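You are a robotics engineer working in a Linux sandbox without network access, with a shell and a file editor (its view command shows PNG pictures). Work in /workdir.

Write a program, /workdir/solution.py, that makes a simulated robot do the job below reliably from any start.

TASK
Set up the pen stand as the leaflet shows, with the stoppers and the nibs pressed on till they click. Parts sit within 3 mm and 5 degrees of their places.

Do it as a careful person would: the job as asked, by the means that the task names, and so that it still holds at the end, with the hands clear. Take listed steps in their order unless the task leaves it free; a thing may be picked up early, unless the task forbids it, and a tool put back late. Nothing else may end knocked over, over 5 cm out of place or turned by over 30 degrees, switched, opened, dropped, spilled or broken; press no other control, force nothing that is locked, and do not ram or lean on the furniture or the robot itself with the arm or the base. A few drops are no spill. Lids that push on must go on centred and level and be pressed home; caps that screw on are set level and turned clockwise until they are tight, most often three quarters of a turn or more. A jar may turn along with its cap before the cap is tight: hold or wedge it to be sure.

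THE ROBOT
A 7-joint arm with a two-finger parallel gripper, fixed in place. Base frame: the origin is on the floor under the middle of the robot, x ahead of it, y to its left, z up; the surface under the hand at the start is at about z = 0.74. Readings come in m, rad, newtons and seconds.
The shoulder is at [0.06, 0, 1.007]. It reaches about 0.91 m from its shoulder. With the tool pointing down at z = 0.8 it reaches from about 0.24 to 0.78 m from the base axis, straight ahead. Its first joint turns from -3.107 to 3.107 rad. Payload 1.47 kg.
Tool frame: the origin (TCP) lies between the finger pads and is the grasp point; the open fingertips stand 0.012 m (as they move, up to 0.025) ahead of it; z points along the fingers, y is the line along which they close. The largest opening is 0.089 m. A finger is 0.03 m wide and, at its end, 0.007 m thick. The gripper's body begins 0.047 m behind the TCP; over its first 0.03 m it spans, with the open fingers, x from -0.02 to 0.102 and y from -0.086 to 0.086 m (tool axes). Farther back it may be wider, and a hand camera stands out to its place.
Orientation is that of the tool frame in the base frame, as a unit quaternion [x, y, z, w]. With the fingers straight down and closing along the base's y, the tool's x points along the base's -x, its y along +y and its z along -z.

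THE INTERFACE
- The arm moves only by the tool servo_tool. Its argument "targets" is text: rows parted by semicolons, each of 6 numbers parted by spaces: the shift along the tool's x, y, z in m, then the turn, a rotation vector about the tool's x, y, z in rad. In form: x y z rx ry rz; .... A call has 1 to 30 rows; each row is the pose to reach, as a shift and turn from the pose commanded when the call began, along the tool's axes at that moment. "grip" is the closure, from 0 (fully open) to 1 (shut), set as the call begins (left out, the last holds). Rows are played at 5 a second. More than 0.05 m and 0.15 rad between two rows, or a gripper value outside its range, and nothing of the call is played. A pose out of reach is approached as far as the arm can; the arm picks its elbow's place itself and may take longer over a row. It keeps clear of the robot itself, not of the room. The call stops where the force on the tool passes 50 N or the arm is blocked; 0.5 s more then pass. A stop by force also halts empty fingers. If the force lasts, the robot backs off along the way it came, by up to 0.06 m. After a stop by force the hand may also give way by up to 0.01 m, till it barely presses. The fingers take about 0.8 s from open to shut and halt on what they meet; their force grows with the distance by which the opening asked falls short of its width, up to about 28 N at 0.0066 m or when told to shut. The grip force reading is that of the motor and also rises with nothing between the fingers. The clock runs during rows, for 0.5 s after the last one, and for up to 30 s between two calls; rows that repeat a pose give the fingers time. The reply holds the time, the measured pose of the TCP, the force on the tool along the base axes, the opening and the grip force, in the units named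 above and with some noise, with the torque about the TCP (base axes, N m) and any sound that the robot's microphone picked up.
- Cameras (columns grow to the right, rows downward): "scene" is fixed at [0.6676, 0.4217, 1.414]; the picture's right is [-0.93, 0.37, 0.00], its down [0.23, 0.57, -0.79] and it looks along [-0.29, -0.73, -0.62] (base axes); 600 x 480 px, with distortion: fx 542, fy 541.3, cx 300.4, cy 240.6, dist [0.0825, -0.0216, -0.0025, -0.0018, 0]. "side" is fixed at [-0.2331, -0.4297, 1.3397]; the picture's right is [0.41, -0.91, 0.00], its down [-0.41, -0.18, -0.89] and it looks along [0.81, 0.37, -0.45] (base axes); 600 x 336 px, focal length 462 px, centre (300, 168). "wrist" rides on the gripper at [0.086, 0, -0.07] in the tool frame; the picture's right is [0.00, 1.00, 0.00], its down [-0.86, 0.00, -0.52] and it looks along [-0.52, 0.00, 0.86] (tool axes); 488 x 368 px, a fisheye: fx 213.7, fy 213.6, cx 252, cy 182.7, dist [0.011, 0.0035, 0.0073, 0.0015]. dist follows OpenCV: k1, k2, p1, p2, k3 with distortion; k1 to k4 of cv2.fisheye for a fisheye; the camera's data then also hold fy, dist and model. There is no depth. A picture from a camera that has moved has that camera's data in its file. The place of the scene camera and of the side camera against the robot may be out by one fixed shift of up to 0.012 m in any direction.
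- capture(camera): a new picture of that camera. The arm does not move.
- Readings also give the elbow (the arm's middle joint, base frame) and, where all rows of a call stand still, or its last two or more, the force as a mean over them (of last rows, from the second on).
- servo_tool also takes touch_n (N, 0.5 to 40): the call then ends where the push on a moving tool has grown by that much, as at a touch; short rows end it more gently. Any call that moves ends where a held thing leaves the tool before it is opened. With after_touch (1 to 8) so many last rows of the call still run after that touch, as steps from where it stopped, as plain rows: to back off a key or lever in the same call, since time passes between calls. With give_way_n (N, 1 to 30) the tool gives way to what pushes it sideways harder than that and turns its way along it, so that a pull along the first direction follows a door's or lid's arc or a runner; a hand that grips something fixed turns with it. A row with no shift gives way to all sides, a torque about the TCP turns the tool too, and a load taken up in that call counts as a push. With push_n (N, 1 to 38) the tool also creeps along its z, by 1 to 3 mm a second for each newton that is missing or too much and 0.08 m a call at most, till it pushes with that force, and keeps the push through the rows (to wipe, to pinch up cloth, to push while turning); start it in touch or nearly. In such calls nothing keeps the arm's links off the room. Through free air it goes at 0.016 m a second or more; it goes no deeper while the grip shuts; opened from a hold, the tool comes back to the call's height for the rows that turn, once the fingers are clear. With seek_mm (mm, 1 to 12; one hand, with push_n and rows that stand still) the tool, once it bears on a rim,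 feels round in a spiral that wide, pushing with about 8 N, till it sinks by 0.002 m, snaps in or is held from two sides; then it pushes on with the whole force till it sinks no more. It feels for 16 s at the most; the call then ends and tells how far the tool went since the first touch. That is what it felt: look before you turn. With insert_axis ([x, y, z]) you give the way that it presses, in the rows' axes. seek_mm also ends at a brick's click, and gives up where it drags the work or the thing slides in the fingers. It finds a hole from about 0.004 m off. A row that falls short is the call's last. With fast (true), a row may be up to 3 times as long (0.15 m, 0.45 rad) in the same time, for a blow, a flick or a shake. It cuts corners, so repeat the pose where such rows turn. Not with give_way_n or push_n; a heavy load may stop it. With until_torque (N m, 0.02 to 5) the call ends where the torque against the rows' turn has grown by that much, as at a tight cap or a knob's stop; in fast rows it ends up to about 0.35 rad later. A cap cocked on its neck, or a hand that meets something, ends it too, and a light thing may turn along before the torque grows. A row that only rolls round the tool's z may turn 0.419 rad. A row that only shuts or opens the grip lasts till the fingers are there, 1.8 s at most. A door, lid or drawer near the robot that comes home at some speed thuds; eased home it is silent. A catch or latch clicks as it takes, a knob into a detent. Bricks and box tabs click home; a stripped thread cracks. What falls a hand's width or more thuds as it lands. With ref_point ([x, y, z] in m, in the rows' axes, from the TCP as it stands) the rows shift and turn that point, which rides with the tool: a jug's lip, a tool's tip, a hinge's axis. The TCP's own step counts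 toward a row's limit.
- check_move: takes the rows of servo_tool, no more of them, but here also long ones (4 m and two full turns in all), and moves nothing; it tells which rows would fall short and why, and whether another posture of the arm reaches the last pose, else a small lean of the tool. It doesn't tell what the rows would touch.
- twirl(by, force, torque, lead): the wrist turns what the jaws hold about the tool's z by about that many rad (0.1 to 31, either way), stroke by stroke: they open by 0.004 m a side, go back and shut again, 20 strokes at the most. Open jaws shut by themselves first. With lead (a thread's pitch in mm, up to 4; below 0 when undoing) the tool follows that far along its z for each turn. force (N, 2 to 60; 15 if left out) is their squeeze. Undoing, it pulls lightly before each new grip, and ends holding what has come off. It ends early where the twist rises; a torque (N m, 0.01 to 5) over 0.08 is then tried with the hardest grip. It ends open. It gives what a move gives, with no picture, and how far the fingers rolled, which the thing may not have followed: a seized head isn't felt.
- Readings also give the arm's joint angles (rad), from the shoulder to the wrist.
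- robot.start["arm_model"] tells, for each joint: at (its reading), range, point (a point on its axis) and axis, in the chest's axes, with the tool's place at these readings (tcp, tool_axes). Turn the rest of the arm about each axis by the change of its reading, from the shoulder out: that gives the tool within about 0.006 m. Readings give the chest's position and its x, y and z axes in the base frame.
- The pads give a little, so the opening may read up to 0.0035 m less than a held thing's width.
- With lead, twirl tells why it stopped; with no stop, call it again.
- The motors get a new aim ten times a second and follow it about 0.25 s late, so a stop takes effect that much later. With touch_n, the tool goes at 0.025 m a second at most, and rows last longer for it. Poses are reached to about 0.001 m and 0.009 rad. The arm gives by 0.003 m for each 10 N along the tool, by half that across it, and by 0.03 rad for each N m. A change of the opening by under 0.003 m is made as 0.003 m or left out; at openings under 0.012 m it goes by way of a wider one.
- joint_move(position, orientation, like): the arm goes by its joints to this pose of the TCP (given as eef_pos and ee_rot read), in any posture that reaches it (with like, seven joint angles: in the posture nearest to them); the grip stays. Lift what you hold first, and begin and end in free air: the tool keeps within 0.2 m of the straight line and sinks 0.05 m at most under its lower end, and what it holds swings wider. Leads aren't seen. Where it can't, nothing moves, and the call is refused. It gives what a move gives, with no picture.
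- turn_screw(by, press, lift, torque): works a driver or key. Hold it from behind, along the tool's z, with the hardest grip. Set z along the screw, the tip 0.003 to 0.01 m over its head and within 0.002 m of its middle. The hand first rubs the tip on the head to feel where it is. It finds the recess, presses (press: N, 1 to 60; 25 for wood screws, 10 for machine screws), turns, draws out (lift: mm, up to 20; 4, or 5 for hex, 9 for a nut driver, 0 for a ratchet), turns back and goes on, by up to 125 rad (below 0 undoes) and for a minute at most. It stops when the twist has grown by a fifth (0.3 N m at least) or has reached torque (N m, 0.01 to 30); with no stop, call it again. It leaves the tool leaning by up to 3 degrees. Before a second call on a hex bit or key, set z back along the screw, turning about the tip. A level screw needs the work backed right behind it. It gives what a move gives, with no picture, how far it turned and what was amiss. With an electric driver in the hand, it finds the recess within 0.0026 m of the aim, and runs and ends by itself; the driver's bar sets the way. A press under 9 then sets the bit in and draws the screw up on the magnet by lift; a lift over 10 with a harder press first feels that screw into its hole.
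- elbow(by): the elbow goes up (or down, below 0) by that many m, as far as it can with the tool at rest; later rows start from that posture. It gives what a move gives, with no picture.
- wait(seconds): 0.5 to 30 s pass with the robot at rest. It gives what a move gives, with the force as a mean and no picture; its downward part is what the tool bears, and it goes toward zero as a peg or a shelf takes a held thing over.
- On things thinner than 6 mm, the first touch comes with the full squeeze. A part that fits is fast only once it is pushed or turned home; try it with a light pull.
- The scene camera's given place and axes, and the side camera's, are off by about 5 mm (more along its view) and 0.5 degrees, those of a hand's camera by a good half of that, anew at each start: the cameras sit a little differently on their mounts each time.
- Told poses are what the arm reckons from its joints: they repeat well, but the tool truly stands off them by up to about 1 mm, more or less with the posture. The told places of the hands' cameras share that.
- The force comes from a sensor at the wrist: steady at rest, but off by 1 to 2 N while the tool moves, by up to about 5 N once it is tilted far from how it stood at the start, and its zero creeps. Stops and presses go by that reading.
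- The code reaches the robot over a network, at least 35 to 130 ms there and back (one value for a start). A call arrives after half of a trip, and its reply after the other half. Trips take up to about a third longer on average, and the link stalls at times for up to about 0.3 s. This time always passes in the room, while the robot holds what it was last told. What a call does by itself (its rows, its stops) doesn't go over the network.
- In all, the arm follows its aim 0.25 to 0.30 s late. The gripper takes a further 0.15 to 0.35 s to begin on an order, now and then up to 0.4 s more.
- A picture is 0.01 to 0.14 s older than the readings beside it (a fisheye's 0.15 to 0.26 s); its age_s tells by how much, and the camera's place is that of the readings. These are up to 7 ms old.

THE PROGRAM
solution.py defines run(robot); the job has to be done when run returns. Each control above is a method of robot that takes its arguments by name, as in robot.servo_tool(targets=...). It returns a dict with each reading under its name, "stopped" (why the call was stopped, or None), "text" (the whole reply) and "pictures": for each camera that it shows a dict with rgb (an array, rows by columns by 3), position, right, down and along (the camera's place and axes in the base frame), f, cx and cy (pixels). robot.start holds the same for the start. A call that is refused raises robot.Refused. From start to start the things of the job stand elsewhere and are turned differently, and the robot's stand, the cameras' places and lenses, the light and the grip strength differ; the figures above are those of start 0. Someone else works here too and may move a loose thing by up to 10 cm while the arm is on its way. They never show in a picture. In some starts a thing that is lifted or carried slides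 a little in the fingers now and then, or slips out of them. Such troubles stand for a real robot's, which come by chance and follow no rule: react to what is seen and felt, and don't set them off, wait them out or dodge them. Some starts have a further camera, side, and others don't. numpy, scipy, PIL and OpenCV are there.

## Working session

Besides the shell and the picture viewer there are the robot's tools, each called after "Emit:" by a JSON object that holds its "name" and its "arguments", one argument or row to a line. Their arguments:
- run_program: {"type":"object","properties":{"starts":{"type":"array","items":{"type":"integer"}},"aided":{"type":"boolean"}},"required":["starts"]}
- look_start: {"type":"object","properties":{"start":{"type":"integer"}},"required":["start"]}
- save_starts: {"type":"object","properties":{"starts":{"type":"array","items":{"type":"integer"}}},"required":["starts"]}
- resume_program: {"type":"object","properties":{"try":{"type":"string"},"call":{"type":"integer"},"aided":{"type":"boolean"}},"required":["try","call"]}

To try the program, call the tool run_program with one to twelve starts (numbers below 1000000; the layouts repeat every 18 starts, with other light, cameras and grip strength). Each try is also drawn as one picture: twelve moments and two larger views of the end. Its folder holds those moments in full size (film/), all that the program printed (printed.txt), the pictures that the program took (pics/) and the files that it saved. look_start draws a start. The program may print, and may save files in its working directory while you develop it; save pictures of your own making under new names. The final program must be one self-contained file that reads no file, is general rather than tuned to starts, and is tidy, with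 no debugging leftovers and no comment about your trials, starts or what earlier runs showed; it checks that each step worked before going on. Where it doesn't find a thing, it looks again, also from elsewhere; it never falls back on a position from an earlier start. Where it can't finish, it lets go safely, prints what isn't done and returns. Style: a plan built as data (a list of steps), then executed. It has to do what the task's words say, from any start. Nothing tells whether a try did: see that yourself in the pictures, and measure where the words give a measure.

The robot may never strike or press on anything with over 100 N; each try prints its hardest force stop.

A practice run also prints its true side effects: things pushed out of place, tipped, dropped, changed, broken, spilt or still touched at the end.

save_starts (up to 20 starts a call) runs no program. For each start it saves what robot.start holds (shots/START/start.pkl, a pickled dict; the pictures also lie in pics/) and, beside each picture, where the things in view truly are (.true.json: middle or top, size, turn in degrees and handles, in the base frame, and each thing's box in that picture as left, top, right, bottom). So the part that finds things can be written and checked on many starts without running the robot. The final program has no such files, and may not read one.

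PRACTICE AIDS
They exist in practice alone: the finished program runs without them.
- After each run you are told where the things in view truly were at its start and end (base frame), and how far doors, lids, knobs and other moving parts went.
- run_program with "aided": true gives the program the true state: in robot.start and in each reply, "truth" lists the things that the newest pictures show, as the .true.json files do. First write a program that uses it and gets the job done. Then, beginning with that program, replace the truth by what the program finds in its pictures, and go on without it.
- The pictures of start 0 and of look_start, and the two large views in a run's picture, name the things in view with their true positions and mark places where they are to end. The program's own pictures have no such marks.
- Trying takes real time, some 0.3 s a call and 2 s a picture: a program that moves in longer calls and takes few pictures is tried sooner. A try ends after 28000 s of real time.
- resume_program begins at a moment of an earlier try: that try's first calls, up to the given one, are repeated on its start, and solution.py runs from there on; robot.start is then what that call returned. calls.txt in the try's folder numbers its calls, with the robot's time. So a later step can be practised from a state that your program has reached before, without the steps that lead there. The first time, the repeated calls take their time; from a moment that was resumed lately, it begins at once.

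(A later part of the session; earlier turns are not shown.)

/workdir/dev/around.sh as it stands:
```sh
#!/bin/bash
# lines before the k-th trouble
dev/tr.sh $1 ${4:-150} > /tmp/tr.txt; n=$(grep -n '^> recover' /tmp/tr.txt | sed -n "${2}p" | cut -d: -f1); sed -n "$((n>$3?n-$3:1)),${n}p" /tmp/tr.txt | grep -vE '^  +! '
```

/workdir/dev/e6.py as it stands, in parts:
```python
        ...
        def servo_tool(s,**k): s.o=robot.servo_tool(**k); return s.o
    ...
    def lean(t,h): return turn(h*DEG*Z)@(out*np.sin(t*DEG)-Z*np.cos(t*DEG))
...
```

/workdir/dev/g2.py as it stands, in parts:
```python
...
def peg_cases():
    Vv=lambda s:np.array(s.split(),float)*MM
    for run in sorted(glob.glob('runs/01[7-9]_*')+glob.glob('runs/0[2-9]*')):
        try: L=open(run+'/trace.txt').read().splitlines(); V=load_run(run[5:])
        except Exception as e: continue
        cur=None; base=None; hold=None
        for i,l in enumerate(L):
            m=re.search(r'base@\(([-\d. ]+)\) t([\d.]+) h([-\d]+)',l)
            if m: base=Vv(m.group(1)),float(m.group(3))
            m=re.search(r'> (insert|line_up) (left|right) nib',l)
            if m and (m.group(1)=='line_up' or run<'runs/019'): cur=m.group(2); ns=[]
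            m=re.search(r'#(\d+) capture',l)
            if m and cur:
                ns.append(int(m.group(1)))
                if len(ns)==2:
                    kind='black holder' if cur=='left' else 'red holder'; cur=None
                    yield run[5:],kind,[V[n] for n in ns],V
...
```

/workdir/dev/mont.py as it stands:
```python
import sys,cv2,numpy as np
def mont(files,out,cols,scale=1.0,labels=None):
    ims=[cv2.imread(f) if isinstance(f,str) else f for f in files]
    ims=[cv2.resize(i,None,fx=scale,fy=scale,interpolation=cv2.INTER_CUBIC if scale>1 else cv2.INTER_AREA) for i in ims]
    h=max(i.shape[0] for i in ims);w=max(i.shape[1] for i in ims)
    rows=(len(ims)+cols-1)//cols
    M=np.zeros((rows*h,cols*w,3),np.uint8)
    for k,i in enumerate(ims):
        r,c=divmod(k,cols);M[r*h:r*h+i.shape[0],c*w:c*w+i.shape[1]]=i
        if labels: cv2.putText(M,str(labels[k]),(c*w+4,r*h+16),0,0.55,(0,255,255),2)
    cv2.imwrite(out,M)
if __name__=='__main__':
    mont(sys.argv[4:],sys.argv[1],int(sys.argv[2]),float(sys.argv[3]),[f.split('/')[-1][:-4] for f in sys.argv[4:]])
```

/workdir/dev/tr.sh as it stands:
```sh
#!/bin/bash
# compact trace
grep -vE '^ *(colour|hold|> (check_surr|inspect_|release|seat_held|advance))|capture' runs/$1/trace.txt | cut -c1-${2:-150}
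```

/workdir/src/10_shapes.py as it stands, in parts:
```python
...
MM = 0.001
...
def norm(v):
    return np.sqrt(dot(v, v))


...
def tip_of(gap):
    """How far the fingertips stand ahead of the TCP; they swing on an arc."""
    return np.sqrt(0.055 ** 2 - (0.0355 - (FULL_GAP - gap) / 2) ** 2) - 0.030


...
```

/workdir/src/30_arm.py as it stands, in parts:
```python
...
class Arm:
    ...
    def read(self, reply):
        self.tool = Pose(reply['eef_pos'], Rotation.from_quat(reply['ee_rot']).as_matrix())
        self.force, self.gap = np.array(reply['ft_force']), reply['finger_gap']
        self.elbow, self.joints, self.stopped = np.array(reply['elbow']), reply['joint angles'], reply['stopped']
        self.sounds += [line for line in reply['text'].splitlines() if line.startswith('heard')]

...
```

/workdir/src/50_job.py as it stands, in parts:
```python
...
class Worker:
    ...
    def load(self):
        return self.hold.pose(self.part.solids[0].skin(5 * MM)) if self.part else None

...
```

```bash
cd /workdir; dev/tr.sh 028_start205 170 | grep -E '^ *(> (take|set_down|survey|line_up|recover)|= inkwell|! |inkwell@)|left the tool' | head -70
```

```text
> survey 0 cpu0
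 inkwell@(748.2 485.2 761.9) t88.5 h22 [err(-1.8 0.2 0.9) t90 y-66]
 inkwell@(760.8 308.5 762.0) t88.1 h3 [err(-1.2 0.5 1.0) t90 y93]
  = inkwell@(760.8 308.5 762.0) t88.1 h3 [err(-1.2 0.5 1.0) t90 y93] T(cost 5.8 pick (759.7 308.4 777.2)t166 place (494.4 82.6 774.8)t154 goal (493.0 94.2 756.2)t76 w41.6
 > take inkwell@(760.8 308.5 762.0) t88.1 h3 [err(-1.2 0.5 1.0) t90 y93] T(cost 5.8 pick (759.7 308.4 777.2)t166 place (494.4 82.6 774.8)t154 goal (493.0 94.2 756.2)t76 w
 > set_down (493.0 94.2 756.2)t76 (494.4 82.6 774.8)t154 cpu62
   = inkwell@(495.3 78.4 761.5) t76.0 h-83 [err(-0.7 0.4 -42.5) t76 y6]
  !  the inkwell did not stay as it was put down
 !  the inkwell did not stay as it was put down
> recover  cpu82
> survey 1 cpu83
 inkwell@(486.6 76.3 761.2) t75.5 h-87 [err(-1.4 0.3 1.2) t77 y6]
 inkwell@(748.2 485.8 761.4) t88.0 h25 [err(-1.8 0.8 0.4) t90 y-66]
  = inkwell@(486.6 76.3 761.2) t75.5 h-87 [err(-1.4 0.3 1.2) t77 y6] T(cost 6.1 pick (487.6 58.3 776.0)t141 place (488.2 85.6 777.7)t144 goal (495.0 78.6 740.0)t0 w41.6) 
 > take inkwell@(486.6 76.3 761.2) t75.5 h-87 [err(-1.4 0.3 1.2) t77 y6] T(cost 6.1 pick (487.6 58.3 776.0)t141 place (488.2 85.6 777.7)t144 goal (495.0 78.6 740.0)t0 w41
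 > set_down (495.0 78.6 740.0)t0 (488.2 85.6 777.7)t144 cpu141
   = inkwell@(495.1 78.7 759.2) t0.1 h43 [err(-0.9 1.7 -41.8) t4 y58]
  = inkwell@(496.6 77.4 756.5) t0.0 h43 [err(-1.4 2.4 0.5) t0 y59] T(cost 1.0 pick (496.6 77.4 780.9)t180 place (612.3 381.1 800.8)t180 goal (612.3 381.1 759.9)t0 w41.6) 
 > take inkwell@(496.6 77.4 756.5) t0.0 h43 [err(-1.4 2.4 0.5) t0 y59] T(cost 1.0 pick (496.6 77.4 780.9)t180 place (612.3 381.1 800.8)t180 goal (612.3 381.1 759.9)t0 w41
  > line_up left inkwell (612.6 380.9 800.4)t180 cpu165
   = inkwell@(612.5 380.9 777.6) t0.3 h68 [err(-1.5 0.9 -25.4) t0 y84]
  = inkwell@(748.2 485.8 761.4) t88.0 h25 [err(-1.8 0.8 0.4) t90 y-66] T(cost 11.5 pick (749.4 486.4 777.9)t142 place (493.3 79.8 776.6)t130 goal (482.2 88.2 756.2)t76 w4
 > take inkwell@(748.2 485.8 761.4) t88.0 h25 [err(-1.8 0.8 0.4) t90 y-66] T(cost 11.5 pick (749.4 486.4 777.9)t142 place (493.3 79.8 776.6)t130 goal (482.2 88.2 756.2)t7
 > set_down (482.2 88.2 756.2)t76 (493.3 79.8 776.6)t130 cpu198
   = inkwell@(495.4 78.5 765.2) t75.9 h-37 [err(-1.6 0.5 -33.8) t80 y-123]
  = inkwell@(495.3 81.8 760.8) t75.5 h-35 [err(-1.7 1.8 0.8) t75 y-122] T(cost 6.1 pick (510.2 71.5 775.6)t141 place (488.2 85.6 777.7)t144 goal (495.0 78.6 740.0)t0 w41.
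 > take inkwell@(495.3 81.8 760.8) t75.5 h-35 [err(-1.7 1.8 0.8) t75 y-122] T(cost 6.1 pick (510.2 71.5 775.6)t141 place (488.2 85.6 777.7)t144 goal (495.0 78.6 740.0)t0 
  #117 t240 r6  (512.8 71.3 822.8) lean38 j(-0.1 0.4 1.5 0.4) F(-0.5 -0.2 0.8) gap30.7 gf0 stopped in row 6: the held thing left the tool; the commanded pose is  
  !  the inkwell is no longer between the fingers
 !  the inkwell is no longer between the fingers
> recover  cpu224
> survey 2 cpu225
 inkwell@(612.0 380.7 776.3) t0.1 h-82 [err(-1.0 0.7 0.3) t0 y83]
 inkwell@(510.4 78.7 761.2) t76.2 h-32 [err(-2.6 -0.3 1.2) t75 y-121]
  = inkwell@(510.4 78.7 761.2) t76.2 h-32 [err(-2.6 -0.3 1.2) t75 y-121] T(cost 6.2 pick (525.9 69.0 775.8)t140 place (488.2 85.6 777.7)t144 goal (495.0 78.5 740.0)t0 w41
 > take inkwell@(510.4 78.7 761.2) t76.2 h-32 [err(-2.6 -0.3 1.2) t75 y-121] T(cost 6.2 pick (525.9 69.0 775.8)t140 place (488.2 85.6 777.7)t144 goal (495.0 78.5 740.0)t0
 > set_down (495.0 78.5 740.0)t0 (488.2 85.6 777.7)t144 cpu273
   = inkwell@(495.2 78.3 759.3) t0.2 h45 [err(0.2 0.3 -40.7) t3 y-134]
  = inkwell@(495.8 78.1 756.5) t0.0 h45 [err(-1.2 1.1 0.5) t0 y-135] T(cost 1.0 pick (495.8 78.1 780.9)t180 place (620.5 321.6 800.6)t180 goal (620.5 321.6 759.7)t0 w41.6
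 > take inkwell@(495.8 78.1 756.5) t0.0 h45 [err(-1.2 1.1 0.5) t0 y-135] T(cost 1.0 pick (495.8 78.1 780.9)t180 place (620.5 321.6 800.6)t180 goal (620.5 321.6 759.7)t0 w
  > line_up right inkwell (620.0 321.2 800.6)t180 cpu301
   = inkwell@(621.0 321.4 776.4) t0.0 h93 [err(-1.0 1.4 -25.6) t0 y-87]
 > take stopper@(520.5 314.7 764.0) t0.0 h90 [err(-1.5 -0.3 -0.0) t0 y-76] T(cost 0.0 pick (520.5 314.7 788.3)t180 place (612.0 380.7 824.1)t180 goal (612.0 380.7 785.8)t
  > line_up left stopper (612.0 380.7 824.6)t180 cpu331
 > take stopper@(607.4 504.5 764.0) t0.0 h90 [err(-1.6 0.5 0.0) t0 y-161] T(cost 1.5 pick (604.6 501.7 790.4)t168 place (617.3 319.6 826.1)t168 goal (620.8 321.4 785.8)t0
  > line_up right stopper (617.4 319.6 825.9)t168 cpu376
 > take black holder@(647.7 209.0 820.4) t0.0 h-82 [err(-1.3 0.0 0.4) t0 y98] T(cost 1.2 pick (644.8 208.1 883.0)t168 place (650.7 418.9 900.9)t168 goal (653.2 421.0 773.
  > line_up black holder (650.4 418.8 901.1)t168 cpu417
 > take red holder@(696.8 216.3 820.5) t0.0 h-82 [err(-1.2 0.3 0.5) t0 y98] T(cost 0.5 pick (695.3 215.8 883.3)t174 place (669.3 293.3 901.0)t174 goal (670.7 294.1 773.7)
  > line_up red holder (669.4 293.3 901.1)t174 cpu440
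 > take nib@(597.8 201.9 799.0) t0.0 h-82 [err(-1.2 -0.1 -0.0) t0 y-82] T(cost 4.3 pick (594.5 199.3 811.8)t168 place (649.9 418.0 926.3)t168 goal (653.2 420.6 894.4)t0 w
  > line_up left nib (650.1 418.2 926.5)t168 cpu465
 > take nib@(548.4 195.3 799.0) t0.0 h-83 [err(-1.6 0.3 0.0) t0 y-82] T(cost 3.0 pick (546.5 194.5 812.2)t174 place (669.4 293.4 926.5)t174 goal (671.4 294.2 894.3)t0 w8.
  > line_up right nib (668.8 293.1 926.7)t174 cpu504
> survey 2 cpu531
 inkwell@(612.2 380.8 776.3) t0.0 h-82 [err(-0.8 0.8 0.3) t0 y84]
 inkwell@(620.3 321.6 776.3) t0.0 h-82 [err(-0.7 0.6 0.3) t0 y-86]
```

```bash
cd /workdir; dev/around.sh 028_start206 1 9; echo; dev/around.sh 028_start212 1 9; echo;  dev/around.sh 028_start212 2 9; echo; dev/around.sh 028_start214 1 9; echo; dev/around.sh 028_start215 1 7
```

```text
  #89 t153 r7 touch_n=4 (408.3 358.9 770.4) lean23 j(0.0 -1.0 0.4 1.7) F(-0.2 0.4 0.2) gap41.2 gf0  
  #90 t155 r1 grip=1 (408.3 359.0 770.4) lean23 j(0.0 -1.0 0.4 1.7) F(-0.2 0.6 0.1) gap28.3 gf27  
  #91 t156 r6  (408.4 358.9 815.2) lean23 j(0.1 -0.8 0.5 1.6) F(-0.3 0.2 -0.4) gap28.3 gf27  
   refit 0.71 moved(-0.1 0.1 0.3) stopper@(416.2 358.8 797.1) t113.2 h178 [err(0.2 -0.2 1.1) t113 y25]
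  = True
 > set_down (470.3 172.8 756.9)t51 (468.3 173.8 781.2)t141 cpu169
  #93 t160 r30  (432.5 284.2 826.5) lean29 j(0.1 -1.0 0.5 0.6) F(-0.1 0.2 0.0) gap0.0 gf15 stopped in row 13: the held thing left the tool; the comman
 !  the stopper is no longer between the fingers
> recover  cpu171

  confirm 0.69 
  #30 t72 r3  (374.2 160.2 802.3) lean32 j(0.1 -1.4 0.4 -1.3) F(-0.8 -0.1 -0.4) gap54.0 gf0  
  #31 t73 r2  (372.2 159.9 801.5) lean32 j(0.1 -1.4 0.4 -1.3) F(-0.9 -0.2 -0.1) gap54.0 gf0  
  #32 t74 r2  (372.3 159.7 801.5) lean31 j(0.1 -1.5 0.4 -1.3) F(-1.0 -0.3 -0.1) gap54.0 gf0  
  #33 t76 r6 touch_n=4 (373.1 160.0 776.8) lean31 j(0.1 -1.6 0.4 -1.1) F(-0.8 -0.2 -0.3) gap54.0 gf0  
  #34 t78 r1 grip=1 (372.9 160.3 777.0) lean31 j(0.1 -1.6 0.4 -1.1) F(-0.7 -0.2 -0.4) gap42.0 gf27  
  #35 t80 r6  (372.7 160.4 822.1) lean31 j(0.1 -1.3 0.4 -1.5) F(-0.6 0.1 -0.3) gap31.2 gf0 stopped in row 6: the held thing left the tool; the command
 !  the inkwell is no longer between the fingers
> recover  cpu107

  refit 0.85 moved(-0.5 -0.2 0.0) stopper@(495.6 312.8 764.0) t0.0 h90 [err(-0.4 -0.2 -0.0) t0 y72]
  confirm 0.84 
  #163 t309 r3  (495.1 313.0 813.2) lean0 j(-2.3 -0.6 0.9 0.4) F(0.0 -0.2 -0.4) gap27.2 gf0  
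  #164 t310 r2  (495.9 312.4 813.0) lean0 j(-2.3 -0.6 0.9 0.4) F(-0.1 -0.2 0.1) gap27.2 gf0  
  #165 t311 r2  (496.2 313.4 813.1) lean0 j(-2.3 -0.6 0.9 0.4) F(-0.3 0.2 -0.6) gap27.2 gf0  
  #166 t313 r6 touch_n=4 (495.4 312.7 787.8) lean0 j(-2.2 -0.8 0.9 0.5) F(-0.2 -0.2 0.0) gap27.2 gf0  
  #167 t314 r1 grip=1 (495.4 312.8 788.9) lean0 j(-2.2 -0.8 0.9 0.5) F(-0.3 -0.3 -0.4) gap0.0 gf22  
 !  the stopper is no longer between the fingers
> recover  cpu307

  #64 t132 r4  (522.9 298.6 811.3) lean40 j(0.2 1.2 0.5 -2.1) F(-0.2 -0.2 -0.4) gap40.4 gf27  
  #65 t134 r11 touch_n=3 (522.8 297.9 790.4) lean41 j(0.3 1.3 0.5 -2.1) F(0.1 -0.4 0.0) gap40.4 gf28 stopped in row 10: the force on the tool changed 
   #66 t136 r1 grip=0.397 (522.8 298.0 790.4) lean41 j(0.3 1.3 0.5 -2.1) F(-0.1 -0.2 -0.1) gap54.0 gf0  
   #67 t138 r6  (522.9 298.0 835.1) lean41 j(0.2 1.2 0.5 -2.0) F(-0.1 0.0 0.0) gap54.0 gf0  
   = inkwell@(524.9 310.0 766.8) t0.3 h171 [err(-1.1 0.0 -45.2) t1 y6]
  refit 0.24 moved(2.1 -1.8 -0.0) inkwell@(527.0 308.2 766.4) t0.0 h171 [err(3.0 6.2 0.4) t0 y6]
  confirm 0.12 
 !  the inkwell did not stay as it was put down
> recover  cpu157

 > take inkwell@(679.5 387.9 766.4) t0.0 h90 [err(-0.5 0.9 0.4) t0 y94] T(cost 2.9 pick (677.7 386.9 793.2)t174 place (718.2 288.1 802.3)t174 goal (71
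  #16 t38 r1 grip=0.397 (610.0 294.8 965.8) lean0 j(-0.4 0.2 1.3 2.3) F(-0.2 0.1 0.0) gap54.0 gf0  
  #17 t45 r28  (677.8 387.5 837.9) lean6 j(0.0 -0.0 1.1 0.0) F(-0.4 -0.1 0.1) gap54.0 gf0  
  refit 0.21 moved(0.3 0.4 -0.0) inkwell@(679.7 388.2 766.4) t0.0 h90 [err(80.7 30.2 0.4) t0 y100]
  confirm 0.01 
 !  the inkwell is not where it was
> recover  cpu77
```

```bash
cd /workdir; dev/tr.sh 028_start212 170 | awk '/#15[5-9] /,/#18[0-9] /' | head -60
```

```text
   #155 t299 r2  (580.3 187.8 822.6) lean0 j(-2.3 -0.6 0.9 0.4) F(3.4 1.6 3.0) gap14.4 gf28  
   = True
   #156 t300 r1 grip=0.699 (580.3 187.8 822.6) lean0 j(-2.3 -0.6 0.9 0.4) F(-0.1 -0.1 0.0) gap27.2 gf0  
   #157 t302 r6  (578.0 186.2 864.6) lean1 j(-2.2 -0.6 1.0 0.4) F(-0.5 0.0 -0.4) gap27.2 gf0  
   = stopper@(580.4 187.6 798.6) t0.2 h95 [err(-1.6 -0.4 -20.4) t0 y-144]
  > check_seated left stopper stopper@(580.4 187.6 798.6) t0.2 h95 [err(-1.6 -0.4 -20.4) t0 y-144] cpu299
   refit 0.81 moved(0.2 -0.7 -0.0) stopper@(581.8 187.7 800.0) t0.1 h95 [err(-0.2 -0.3 -0.0) t0 y-145]
   confirm 0.80 
 > choose right stopper cpu300
  = stopper@(496.1 313.0 764.0) t0.0 h90 [err(0.1 0.0 -0.0) t0 y72] T(cost 0.0 pick (496.1 313.0 788.3)t180 place (582.2 128.3 824.3)t180 goal (582.3 128.3 786.0)t0 w14.8
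 > take stopper@(496.1 313.0 764.0) t0.0 h90 [err(0.1 0.0 -0.0) t0 y72] T(cost 0.0 pick (496.1 313.0 788.3)t180 place (582.2 128.3 824.3)t180 goal (582.3 128.3 786.0)t0 w
  #159 t304 r1 grip=0.699 (577.9 186.2 864.4) lean1 j(-2.2 -0.6 1.0 0.4) F(-0.3 -0.2 -0.3) gap27.2 gf0  
  #160 t306 r9  (495.7 313.0 833.9) lean0 j(-2.1 -0.7 1.0 0.5) F(-0.1 -0.2 -0.1) gap27.2 gf0  
  #161 t307 relbow by=0.2 (496.0 312.8 834.1) lean0 j(-2.3 -0.5 0.9 0.3) F(0.1 0.0 -0.2) gap27.2 gf0  
  refit 0.85 moved(-0.5 -0.2 0.0) stopper@(495.6 312.8 764.0) t0.0 h90 [err(-0.4 -0.2 -0.0) t0 y72]
  confirm 0.84 
  #163 t309 r3  (495.1 313.0 813.2) lean0 j(-2.3 -0.6 0.9 0.4) F(0.0 -0.2 -0.4) gap27.2 gf0  
  #164 t310 r2  (495.9 312.4 813.0) lean0 j(-2.3 -0.6 0.9 0.4) F(-0.1 -0.2 0.1) gap27.2 gf0  
  #165 t311 r2  (496.2 313.4 813.1) lean0 j(-2.3 -0.6 0.9 0.4) F(-0.3 0.2 -0.6) gap27.2 gf0  
  #166 t313 r6 touch_n=4 (495.4 312.7 787.8) lean0 j(-2.2 -0.8 0.9 0.5) F(-0.2 -0.2 0.0) gap27.2 gf0  
  #167 t314 r1 grip=1 (495.4 312.8 788.9) lean0 j(-2.2 -0.8 0.9 0.5) F(-0.3 -0.3 -0.4) gap0.0 gf22  
  !  the stopper is no longer between the fingers
 !  the stopper is no longer between the fingers
> recover  cpu307
 #168 t316 r1 grip=0.775 (495.4 312.8 788.8) lean0 j(-2.2 -0.8 0.9 0.5) F(-0.2 -0.3 -0.2) gap20.0 gf0  
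 #169 t318 r6  (495.3 312.7 834.0) lean0 j(-2.1 -0.7 1.0 0.5) F(-0.2 -0.2 -0.1) gap20.0 gf0  
> survey 2 cpu309
 #170 t324 r30  (458.3 125.9 1070.8) lean0 j(-1.1 -0.8 1.7 -1.7) F(0.1 0.1 -0.3) gap20.0 gf0  
 #171 t326 r5  (449.4 100.5 1069.5) lean0 j(-1.0 -0.8 1.8 -1.9) F(-0.2 0.0 -0.1) gap20.0 gf0  
 #172 t328 relbow by=0.2 (449.2 100.4 1068.5) lean0 j(-0.6 -0.2 1.4 -2.5) F(-0.3 0.0 -0.2) gap20.0 gf0  
 #174 t330 r1 grip=0 (449.4 100.4 1069.2) lean0 j(-0.6 -0.2 1.4 -2.5) F(-0.4 0.0 -0.1) gap88.8 gf0  
 #175 t333 r10  (564.9 73.4 965.9) lean0 j(-0.7 0.1 1.1 -2.5) F(-0.3 -0.3 -0.3) gap88.8 gf0  
 #177 t337 r17  (564.6 193.9 966.4) lean0 j(-0.7 0.2 1.2 -0.9) F(-0.5 -0.2 -0.3) gap88.8 gf0  
 #178 t339 relbow by=0.2 (564.4 193.7 966.2) lean0 j(-0.2 0.1 1.2 -0.8) F(-0.4 -0.2 -0.3) gap88.8 gf0  
 #180 t344 r19  (564.5 73.2 964.3) lean0 j(-0.4 0.1 1.1 0.7) F(-0.2 -0.1 -0.6) gap88.8 gf0  
```

```bash
cd /workdir; cat > dev/g9.py <<'EOF'
import glob,re,sys
rows=[]
for f in sorted(glob.glob('runs/0[12]*_start*/trace.txt')):
    if int(f[5:8])<18: continue
    L=open(f).read().splitlines()
    for i,l in enumerate(L):
        m=re.match(r' *> take (inkwell|stopper)@\S+ \S+ \S+ t([\d.]+).* w([\d.]+)\)',l)
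        if not m: continue
        for j in range(i+1,min(i+40,len(L))):
            if re.match(r' *> (take|recover)',L[j]): break
            g=re.search(r'grip=1 .*lean(\d+).*gap([\d.]+)',L[j])
            if g:
                lost='left the tool' in L[j+1] or 'no longer' in L[j+1]
                g2=re.search(r'gap([\d.]+)',L[j+1])
                rows.append((m[1],round(float(m[2])),float(m[3]),int(g[1]),float(g[2]),lost,f.split('/')[1],g2 and g2[1]))
                break
import collections
for kind in ('inkwell','stopper'):
    for lying in (0,1):
        r=[x for x in rows if x[0]==kind and (x[1]>30)==lying]
        print(kind,'lying' if lying else 'upright',len(r),'lost',[x[1:] for x in r if x[5]])
print(sorted((x[4],x[1],x[3]) for x in rows if x[0]=='inkwell' and x[1]>30 and x[2]>40 and not x[5]))
EOF
python3 dev/g9.py
```

```text
inkwell upright 173 lost [(0, 41.6, 0, 0.0, True, '022_start120', None), (0, 41.6, 0, 40.8, True, '026_start173', '24.8')]
inkwell lying 73 lost [(75, 41.6, 33, 42.0, True, '026_start173', '31.3'), (76, 41.6, 38, 42.1, True, '028_start205', '30.7'), (77, 41.6, 31, 42.0, True, '028_start212', '31.2')]
stopper upright 163 lost [(0, 14.8, 0, 0.0, True, '025_start153', None), (0, 14.8, 0, 0.0, True, '028_start212', None)]
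stopper lying 58 lost []
[(40.3, 76, 6), (40.3, 76, 7), (40.3, 76, 40), (40.3, 77, 6), (40.3, 77, 8), (40.3, 77, 41), (40.3, 77, 41), (40.3, 79, 36), (40.3, 90, 43), (40.4, 77, 6), (40.4, 77, 19), (40.4, 82, 40), (40.4, 90, 36), (40.5, 77, 6), (40.5, 77, 19), (40.5, 82, 40), (40.5, 82, 40), (40.5, 87, 32), (40.5, 90, 42), (40.5, 90, 43), (40.7, 78, 41), (40.7, 88, 38), (40.7, 88, 38), (40.8, 75, 40), (40.8, 77, 41), (40.8, 81, 39), (40.8, 90, 36), (40.8, 90, 48), (40.8, 91, 44), (40.9, 76, 39), (40.9, 77, 17), (40.9, 91, 42), (40.9, 180, 66), (41.1, 78, 31), (41.1, 78, 35), (41.1, 78, 41), (41.1, 88, 12), (41.1, 88, 12), (41.2, 89, 41), (41.2, 90, 36), (41.2, 90, 42), (41.3, 76, 39), (41.3, 77, 41), (41.3, 89, 28), (41.4, 75, 39), (41.4, 90, 19), (41.5, 77, 31), (41.5, 78, 31), (41.5, 78, 31), (41.5, 78, 31), (41.6, 75, 39), (41.6, 76, 28), (41.6, 76, 39), (41.6, 78, 31), (41.6, 78, 31), (41.6, 78, 32), (41.6, 88, 13), (41.6, 88, 39), (41.6, 89, 35), (41.6, 89, 37), (42.0, 75, 32), (42.0, 88, 36), (42.0, 89, 33), (42.0, 89, 47), (42.0, 90, 43), (42.0, 90, 48), (42.2, 78, 32), (42.4, 76, 40), (42.5, 75, 39), (45.6, 180, 66)]
```

```bash
cd /workdir; cat dev/lib.py | head -80
```

```text
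import glob,sys,pickle,os
sys.path.insert(0,'/workdir/dev')
for f in sorted(glob.glob('/workdir/src/*.py')): exec(compile(open(f).read(),f,'exec'))
from mont import mont
np.set_printoptions(precision=4,suppress=True,linewidth=170)
def truth_things(tr):
    out=[]
    for t in tr:
        n=t['name']; k={'slate stand base':'base','brown desk board':'board','nib block':'block','china inkwell':'inkwell','brass stopper':'stopper','black pen holder':'black holder','red pen holder':'red holder','gilt nib':'nib','leaflet':'leaflet'}.get(n)
        if not k: continue
        R=turn(Z*t['yaw']*DEG); p=np.array(t['centre'])-Z*t['size'][2]/2
        if k=='leaflet': p=p-R[:,1]*0.0925
        th=Thing(k,Pose(p,R)); th.truth=t; out.append(th)
    return out
def load_views(run,mount=None):
    L=pickle.load(open(f'/workdir/runs/{run}/log.pkl','rb')); L=[c for c in L if c.get('cam')=='wrist']
    cam=Camera(); cam.mount=mount[0] if mount else Pose()
    A=np.vstack([np.hstack([c['R'],np.eye(3)]) for c in L]); b=np.concatenate([c['position']-c['p'] for c in L])
    x=np.linalg.solve(A.T@A+np.diag([0,0,0,1,1,1])*0.04+1e-9*np.eye(6),A.T@b)
    V=[]
    for c in L:
        R=Rotation.from_matrix(np.stack([c['right'],c['down'],c['along']],1)).as_matrix()
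        v=View(c,Pose(c['position']-x[3:],R),cam,Pose(c['p'],c['R']),c['gap']); v.tag=c['tag']; v.truth=c['truth']; v.c=c; V.append(v)
    return V,x
def overlay(v,things,scale=2,box=None,others=()):
    im=cv2.resize(v.rgb[...,::-1].astype(np.uint8),None,fx=scale,fy=scale,interpolation=cv2.INTER_CUBIC)
    for t in things:
        P,T=v.visible_edges(t,[o for o in [*things,*others] if o is not t])
        for q in v.project(P): cv2.circle(im,tuple(np.round(((q+.5)*scale-.5)*8).astype(int)),6,(0,255,0) if t.kind not in('board',) else (255,0,255),-1,cv2.LINE_AA,3)
    if box is not None:
        c=(v.project(box[0])*scale).astype(int); h=box[1]*scale
        im=cv2.copyMakeBorder(im,h,h,h,h,0)[max(c[1],0):c[1]+2*h,max(c[0],0):c[0]+2*h]
    return im
def load_run(run):
    D=pickle.load(open(f'/workdir/runs/{run}/shots.pkl','rb')); L=D['log']
    cam=Camera(); cam.mount=Pose(*D['mount']); cam.tint=D['tint']
    A=np.vstack([np.hstack([c['R'],np.eye(3)]) for c in L]); b=np.concatenate([c['position']-Pose(c['p'],c['R'])(CAMERA.p) for c in L])
    x=np.linalg.solve(A.T@A+np.diag([.5,.5,.5,.05,.05,.05]),A.T@b); V={}
    import json; files=sorted(glob.glob(f'/workdir/runs/{run}/pics/*_wrist.png'),key=lambda f:int(f.split('/')[-1].split('_')[0]))[-len(L):]
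    class Lazy(dict):
        def __missing__(s,n):
            c=next(c for c in L if c['n']==n); f=files[[e['n'] for e in L].index(n)]; assert norm(np.array(json.load(open(f[:-3]+'json'))['position'])-c['position'])<1e-3; c['rgb']=cv2.imread(f)[...,::-1]
            R=Rotation.from_matrix(np.stack([c['right'],c['down'],c['along']],1)).as_matrix()
            v=View(c,Pose(c['position']-x[3:],R),cam,Pose(c['p'],c['R']),c['gap']); v.tag=c['tag']; v.truth=c['truth']; v.n=n; v.c=c; v.tool=Pose(c['p'],c['R']); s[n]=v; return v
    V=Lazy(); V.log=L; V.cam=cam
    return V
```

```bash
cd /workdir; cat > dev/g10.py <<'EOF'
exec(open('dev/lib.py').read())
import re
for f in sorted(glob.glob('runs/0[12]*_start*/trace.txt')):
    if int(f[5:8])<22: continue
    L=open(f).read().splitlines(); D=None
    for i,l in enumerate(L):
        m=re.match(r' *> take (inkwell)@\S+ \S+ \S+ t([\d.]+).* w([\d.]+)\)',l)
        if not m or float(m[2])<30 or float(m[3])<40: continue
        cap=None
        for j in range(i+1,min(i+40,len(L))):
            if re.match(r' *> (take|recover)',L[j]): break
            c=re.search(r'#(\d+) capture',L[j])
            if c: cap=int(c[1])
            g=re.search(r'grip=1 \((\S+) (\S+) (\S+)\).*lean(\d+).*gap([\d.]+)',L[j])
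            if g:
                lost='left the tool' in L[j+1] or 'no longer' in L[j+1]
                try: D=D or pickle.load(open(f.replace('trace.txt','shots.pkl'),'rb'))
                except Exception: break
                c=next(c for c in D['log'] if c['n']==cap)
                p=np.array([float(g[k]) for k in (1,2,3)])*MM
                tr=min((t for t in c['truth'] if t['name']=='china inkwell'),key=lambda t:norm(t['centre']-p))
                R=c['R']; loc=(np.array(tr['centre'])-p)@R/MM
                print(f[5:17],'tilt',tr['tilt'],'lean',g[4],'gap',g[5],'mid in tool x%.1f y%.1f depth%.1f'%(loc[0],loc[1],tip_of(0.042)/MM-loc[2]),'LOST' if lost else '')
                break
EOF
python3 dev/g10.py | sort -k7 -n
```

```text
025_start148 tilt 77 lean 7 gap 40.3 mid in tool x-8.7 y0.0 depth5.2 
026_start165 tilt 90 lean 43 gap 40.3 mid in tool x-5.5 y1.0 depth0.3 
028_start208 tilt 77 lean 8 gap 40.3 mid in tool x6.1 y-0.1 depth2.2 
025_start150 tilt 82 lean 40 gap 40.4 mid in tool x-5.2 y-0.7 depth0.4 
028_start212 tilt 77 lean 6 gap 40.4 mid in tool x-7.8 y0.5 depth5.9 
028_start214 tilt 77 lean 19 gap 40.4 mid in tool x6.2 y0.5 depth5.7 
028_start214 tilt 90 lean 36 gap 40.4 mid in tool x-5.6 y0.3 depth1.7 
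024_start128 tilt 90 lean 42 gap 40.5 mid in tool x-4.2 y0.4 depth1.7 
024_start140 tilt 77 lean 6 gap 40.5 mid in tool x-7.6 y0.3 depth5.5 
024_start140 tilt 90 lean 43 gap 40.5 mid in tool x-5.3 y-0.0 depth1.3 
025_start142 tilt 77 lean 19 gap 40.5 mid in tool x7.3 y0.1 depth6.0 
025_start148 tilt 77 lean 41 gap 40.7 mid in tool x-4.2 y0.6 depth0.2 
025_start151 tilt 90 lean 38 gap 40.7 mid in tool x-11.2 y0.7 depth11.3 
025_start142 tilt 90 lean 36 gap 40.8 mid in tool x-5.1 y0.2 depth1.9 
028_start204 tilt 82 lean 39 gap 40.8 mid in tool x-4.7 y-0.6 depth0.5 
028_start212 tilt 90 lean 44 gap 40.8 mid in tool x-5.3 y0.0 depth1.7 
026_start165 tilt 180 lean 66 gap 40.9 mid in tool x-3.3 y-0.6 depth5.8 
025_start151 tilt 77 lean 35 gap 41.1 mid in tool x-4.1 y1.4 depth1.1 
025_start151 tilt 77 lean 41 gap 41.1 mid in tool x-3.8 y2.8 depth0.3 
026_start162 tilt 77 lean 31 gap 41.1 mid in tool x-5.5 y-0.2 depth0.9 
025_start146 tilt 90 lean 42 gap 41.2 mid in tool x-4.8 y0.4 depth1.6 
028_start213 tilt 90 lean 41 gap 41.2 mid in tool x-4.9 y-1.0 depth1.6 
024_start141 tilt 90 lean 28 gap 41.3 mid in tool x-1.6 y-0.7 depth0.3 
028_start208 tilt 77 lean 41 gap 41.3 mid in tool x-3.4 y1.1 depth-0.5 
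025_start151 tilt 90 lean 19 gap 41.4 mid in tool x-2.1 y0.8 depth8.6 
024_start135 tilt 78 lean 31 gap 41.5 mid in tool x5.8 y0.5 depth0.9 
024_start140 tilt 78 lean 31 gap 41.5 mid in tool x-5.7 y-0.6 depth0.7 
025_start153 tilt 78 lean 31 gap 41.5 mid in tool x4.9 y1.5 depth0.8 
022_start117 tilt 78 lean 31 gap 41.6 mid in tool x6.7 y-0.5 depth0.2 
024_start128 tilt 90 lean 35 gap 41.6 mid in tool x11.9 y-0.9 depth7.5 
025_start146 tilt 90 lean 37 gap 41.6 mid in tool x-11.2 y2.7 depth6.8 
028_start205 tilt 77 lean 39 gap 41.6 mid in tool x-3.0 y-1.6 depth0.1 
028_start205 tilt 90 lean 13 gap 41.6 mid in tool x-1.9 y1.5 depth6.7 
028_start205 tilt 90 lean 39 gap 41.6 mid in tool x-11.3 y1.6 depth9.7 
028_start207 tilt 78 lean 31 gap 41.6 mid in tool x5.5 y0.6 depth-0.5 
028_start212 tilt 75 lean 28 gap 41.6 mid in tool x-4.5 y-0.2 depth-0.4 
025_start143 tilt 90 lean 43 gap 42.0 mid in tool x-4.6 y-0.2 depth0.9 
026_start173 tilt 75 lean 33 gap 42.0 mid in tool x3.4 y-0.5 depth-0.5 LOST
028_start209 tilt 75 lean 32 gap 42.0 mid in tool x4.2 y-0.7 depth-1.8 
028_start212 tilt 78 lean 31 gap 42.0 mid in tool x-5.7 y-0.5 depth0.7 LOST
028_start215 tilt 90 lean 47 gap 42.0 mid in tool x4.8 y0.9 depth-1.2 
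028_start205 tilt 75 lean 38 gap 42.1 mid in tool x-2.4 y1.3 depth-1.1 LOST
028_start205 tilt 75 lean 40 gap 42.4 mid in tool x-4.5 y-0.2 depth-0.9 
026_start162 tilt 29 lean 66 gap 45.6 mid in tool x-10.8 y-2.7 depth7.1 
```

```bash
cd /workdir; ls runs/028_start205; cat runs/028_start205/printed.txt | cut -c1-300 | head -20; sed -n 115,120p runs/028_start205/calls.txt | cut -c1-250; grep -h -B1 "left the tool" runs/0[012]*/trace.txt | grep -v '^--' | cut -c1-140 | tail -60
```

```text
calls.txt
film
film.png
pics
printed.txt
shots.pkl
solution.py
trace.txt
Looking again: the inkwell did not stay as it was put down
Looking again: the inkwell is no longer between the fingers
The pen stand is set up.
115 236.1 s servo_tool
116 237.8 s servo_tool
117 239.6 s servo_tool
118 241.4 s servo_tool
119 248.0 s servo_tool
120 251.4 s servo_tool
  > line_up right stopper (619.0 319.4 826.8)t168 cpu344
   #166 t290 r11  (608.6 451.6 871.3) lean12 j(-0.2 0.2 0.9 -0.1) F(-0.5 0.5 -0.2) gap0.0 gf22 stopped in row 5: the held thing left the too
  > line_up right inkwell (480.8 186.9 801.1)t180 cpu95
   #38 t79 r14  (339.2 254.2 844.9) lean0 j(0.2 0.0 0.7 -0.2) F(0.1 -0.1 -0.2) gap21.6 gf2 stopped in row 6: the held thing left the tool; t
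  #145 t254 r1 grip=1 (566.7 -279.9 774.3) lean29 j(-0.0 0.2 1.6 -2.8) F(-0.3 -1.4 1.6) gap12.0 gf28  
  #146 t255 r6  (566.1 -280.3 809.1) lean29 j(-0.0 0.2 1.6 -2.8) F(-0.5 -1.3 1.3) gap0.0 gf23 stopped in row 4: the held thing left the tool
> survey 1 cpu490
 #282 t443 r30  (459.6 129.8 1069.8) lean0 j(-0.1 -0.0 1.4 -1.7) F(0.4 -0.3 0.2) gap0.0 gf22 stopped in row 24: the held thing left the tool
  #44 t139 r1 grip=1 (552.4 196.9 814.8) lean0 j(-0.0 0.0 0.8 0.0) F(-0.3 -0.2 -0.2) gap40.8 gf28  
  #45 t141 r6  (552.4 197.4 860.9) lean0 j(-0.0 0.0 0.9 0.0) F(-0.7 0.0 -0.5) gap24.8 gf2 stopped in row 6: the held thing left the tool; th
  #84 t233 r1 grip=1 (334.9 210.5 778.3) lean33 j(0.4 -1.6 0.4 2.2) F(-0.3 -1.6 3.0) gap42.0 gf27  
  #85 t235 r6  (334.6 210.5 823.0) lean33 j(0.3 -1.2 0.3 1.8) F(-0.2 -1.2 2.5) gap31.3 gf0 stopped in row 6: the held thing left the tool; t
  !  the arm stopped: stopped in row 6: the held thing left the tool; the commanded pose is now the measured one
 !  the arm stopped: stopped in row 6: the held thing left the tool; the commanded pose is now the measured one
  #116 t238 r1 grip=1 (512.2 71.1 777.6) lean38 j(-0.1 0.4 1.4 0.3) F(-0.7 -0.2 0.9) gap42.1 gf27  
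  #117 t240 r6  (512.8 71.3 822.8) lean38 j(-0.1 0.4 1.5 0.4) F(-0.5 -0.2 0.8) gap30.7 gf0 stopped in row 6: the held thing left the tool; t
 > set_down (470.3 172.8 756.9)t51 (468.3 173.8 781.2)t141 cpu169
  #93 t160 r30  (432.5 284.2 826.5) lean29 j(0.1 -1.0 0.5 0.6) F(-0.1 0.2 0.0) gap0.0 gf15 stopped in row 13: the held thing left the tool; 
  #34 t78 r1 grip=1 (372.9 160.3 777.0) lean31 j(0.1 -1.6 0.4 -1.1) F(-0.7 -0.2 -0.4) gap42.0 gf27  
  #35 t80 r6  (372.7 160.4 822.1) lean31 j(0.1 -1.3 0.4 -1.5) F(-0.6 0.1 -0.3) gap31.2 gf0 stopped in row 6: the held thing left the tool; t
```

```bash
cd /workdir; dev/tr.sh 028_start212 170 | awk '/> survey 2/,0' | grep -E '^ (stopper|inkwell)@|> take stopper' | head
```

```text
 inkwell@(582.0 187.7 776.5) t0.0 h-90 [err(-0.0 -0.3 0.5) t0 y86]
 inkwell@(582.4 128.3 776.5) t0.0 h-90 [err(0.4 0.3 0.5) t0 y76]
 stopper@(581.8 188.0 800.0) t0.0 h-90 [err(-0.2 -0.0 -0.0) t0 y-145]
 stopper@(512.1 254.1 763.9) t0.0 h90 [err(0.1 0.1 -0.1) t0 y67]
 > take stopper@(512.1 254.1 763.9) t0.0 h90 [err(0.1 0.1 -0.1) t0 y67] T(cost 0.0 pick (512.1 254.1 788.2)t180 place (582.4 128.3 824.3)t180 goal (582.4 128.3 786.0)t0 w
 inkwell@(582.0 187.7 776.6) t0.1 h-90 [err(-0.0 -0.3 0.6) t0 y86]
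 inkwell@(581.5 127.7 776.5) t0.1 h-90 [err(0.5 -0.3 0.5) t0 y78]
 stopper@(581.9 187.9 800.0) t0.0 h-90 [err(-0.1 -0.1 0.0) t0 y-145]
 stopper@(581.4 127.8 800.0) t0.0 h-90 [err(0.4 -0.2 0.0) t0 y57]
```

```bash
cd /workdir; cat > solution.py <<'EOF'
import numpy as np
from scipy.spatial.transform import Rotation
def run(robot):
    R=Rotation.from_quat(robot.start['ee_rot']).as_matrix(); up=R.T@[0,0,1]
    def show(o,tag): print(tag, round(o['time'],1), round(o['eef_pos'][2],4), o['finger_gap'], o['stopped'])
    for k in range(10):
        d=up*0.008; show(robot.servo_tool(targets='%f %f %f 0 0 0'%tuple(d)),'up')
        show(robot.wait(seconds=1.5),'wait')
EOF
```

```text
(no output)
```

Emit:
{"name": "resume_program", "arguments": {
  "try": "028_start212",
  "call": 34
}}

```text
start 212: the program ran to its end; ended at 108 s after 20 calls; force stops 0; side effects: none; picture: runs/029_start212/film.png
truly, at the start (base frame, m): slate stand base middle [0.598, 0.158, 0.779], turned -90.0 degrees; china inkwell middle [0.724, 0.257, 0.76], turned -52.0 degrees; black pen holder middle [0.592, 0.013, 0.82], turned 90.0 degrees; china inkwell middle [0.389, 0.157, 0.76], turned -104.0 degrees; red pen holder middle [0.642, 0.013, 0.82], turned 90.0 degrees; brass stopper middle [0.496, 0.313, 0.764], turned 72.0 degrees; gilt nib middle [0.492, 0.014, 0.799], turned -90.0 degrees; brass stopper middle [0.494, 0.106, 0.764], turned -149.0 degrees; gilt nib middle [0.542, 0.013, 0.799], turned -90.0 degrees; brown desk board middle [0.563, 0.158, 0.745], turned -90.0 degrees; nib block middle [0.567, 0.013, 0.768], turned -90.0 degrees
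truly, at the end (base frame, m): slate stand base middle [0.598, 0.158, 0.779], turned -90.0 degrees; china inkwell middle [0.486, 0.221, 0.771], turned -65.0 degrees; black pen holder middle [0.592, 0.013, 0.82], turned 90.0 degrees; china inkwell middle [0.412, 0.145, 0.756], turned -129.0 degrees; red pen holder middle [0.642, 0.013, 0.82], turned 90.0 degrees; brass stopper middle [0.496, 0.313, 0.764], turned 72.0 degrees; gilt nib middle [0.492, 0.014, 0.799], turned -90.0 degrees; brass stopper middle [0.494, 0.106, 0.764], turned -149.0 degrees; gilt nib middle [0.542, 0.013, 0.799], turned -90.0 degrees; brown desk board middle [0.563, 0.158, 0.745], turned -90.0 degrees; nib block middle [0.567, 0.013, 0.768], turned -90.0 degrees
up 79.1 0.7848 0.042 None
wait 81.3 0.7847 0.042 None
up 82.2 0.7923 0.042 None
wait 84.3 0.7924 0.042 None
up 85.2 0.8003 0.042 None
wait 87.3 0.8004 0.042 None
up 88.2 0.8087 0.042 None
wait 90.3 0.8087 0.042 None
up 91.3 0.8168 0.042 None
wait 93.4 0.8167 0.0 None
up 94.0 0.8182 0.0 stopped in row 1: the held thing left the tool; the commanded pose is now the measured one
wait 96.2 0.8183 0.0 None
up 97.0 0.8263 0.0 None
wait 99.2 0.8261 0.0 None
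up 100.1 0.8337 0.0 None
wait 102.2 0.8337 0.0 None
up 103.1 0.8417 0.0 None
wait 105.2 0.8416 0.0 None
up 106.1 0.8498 0.0 None
wait 108.2 0.8498 0.0 None
```

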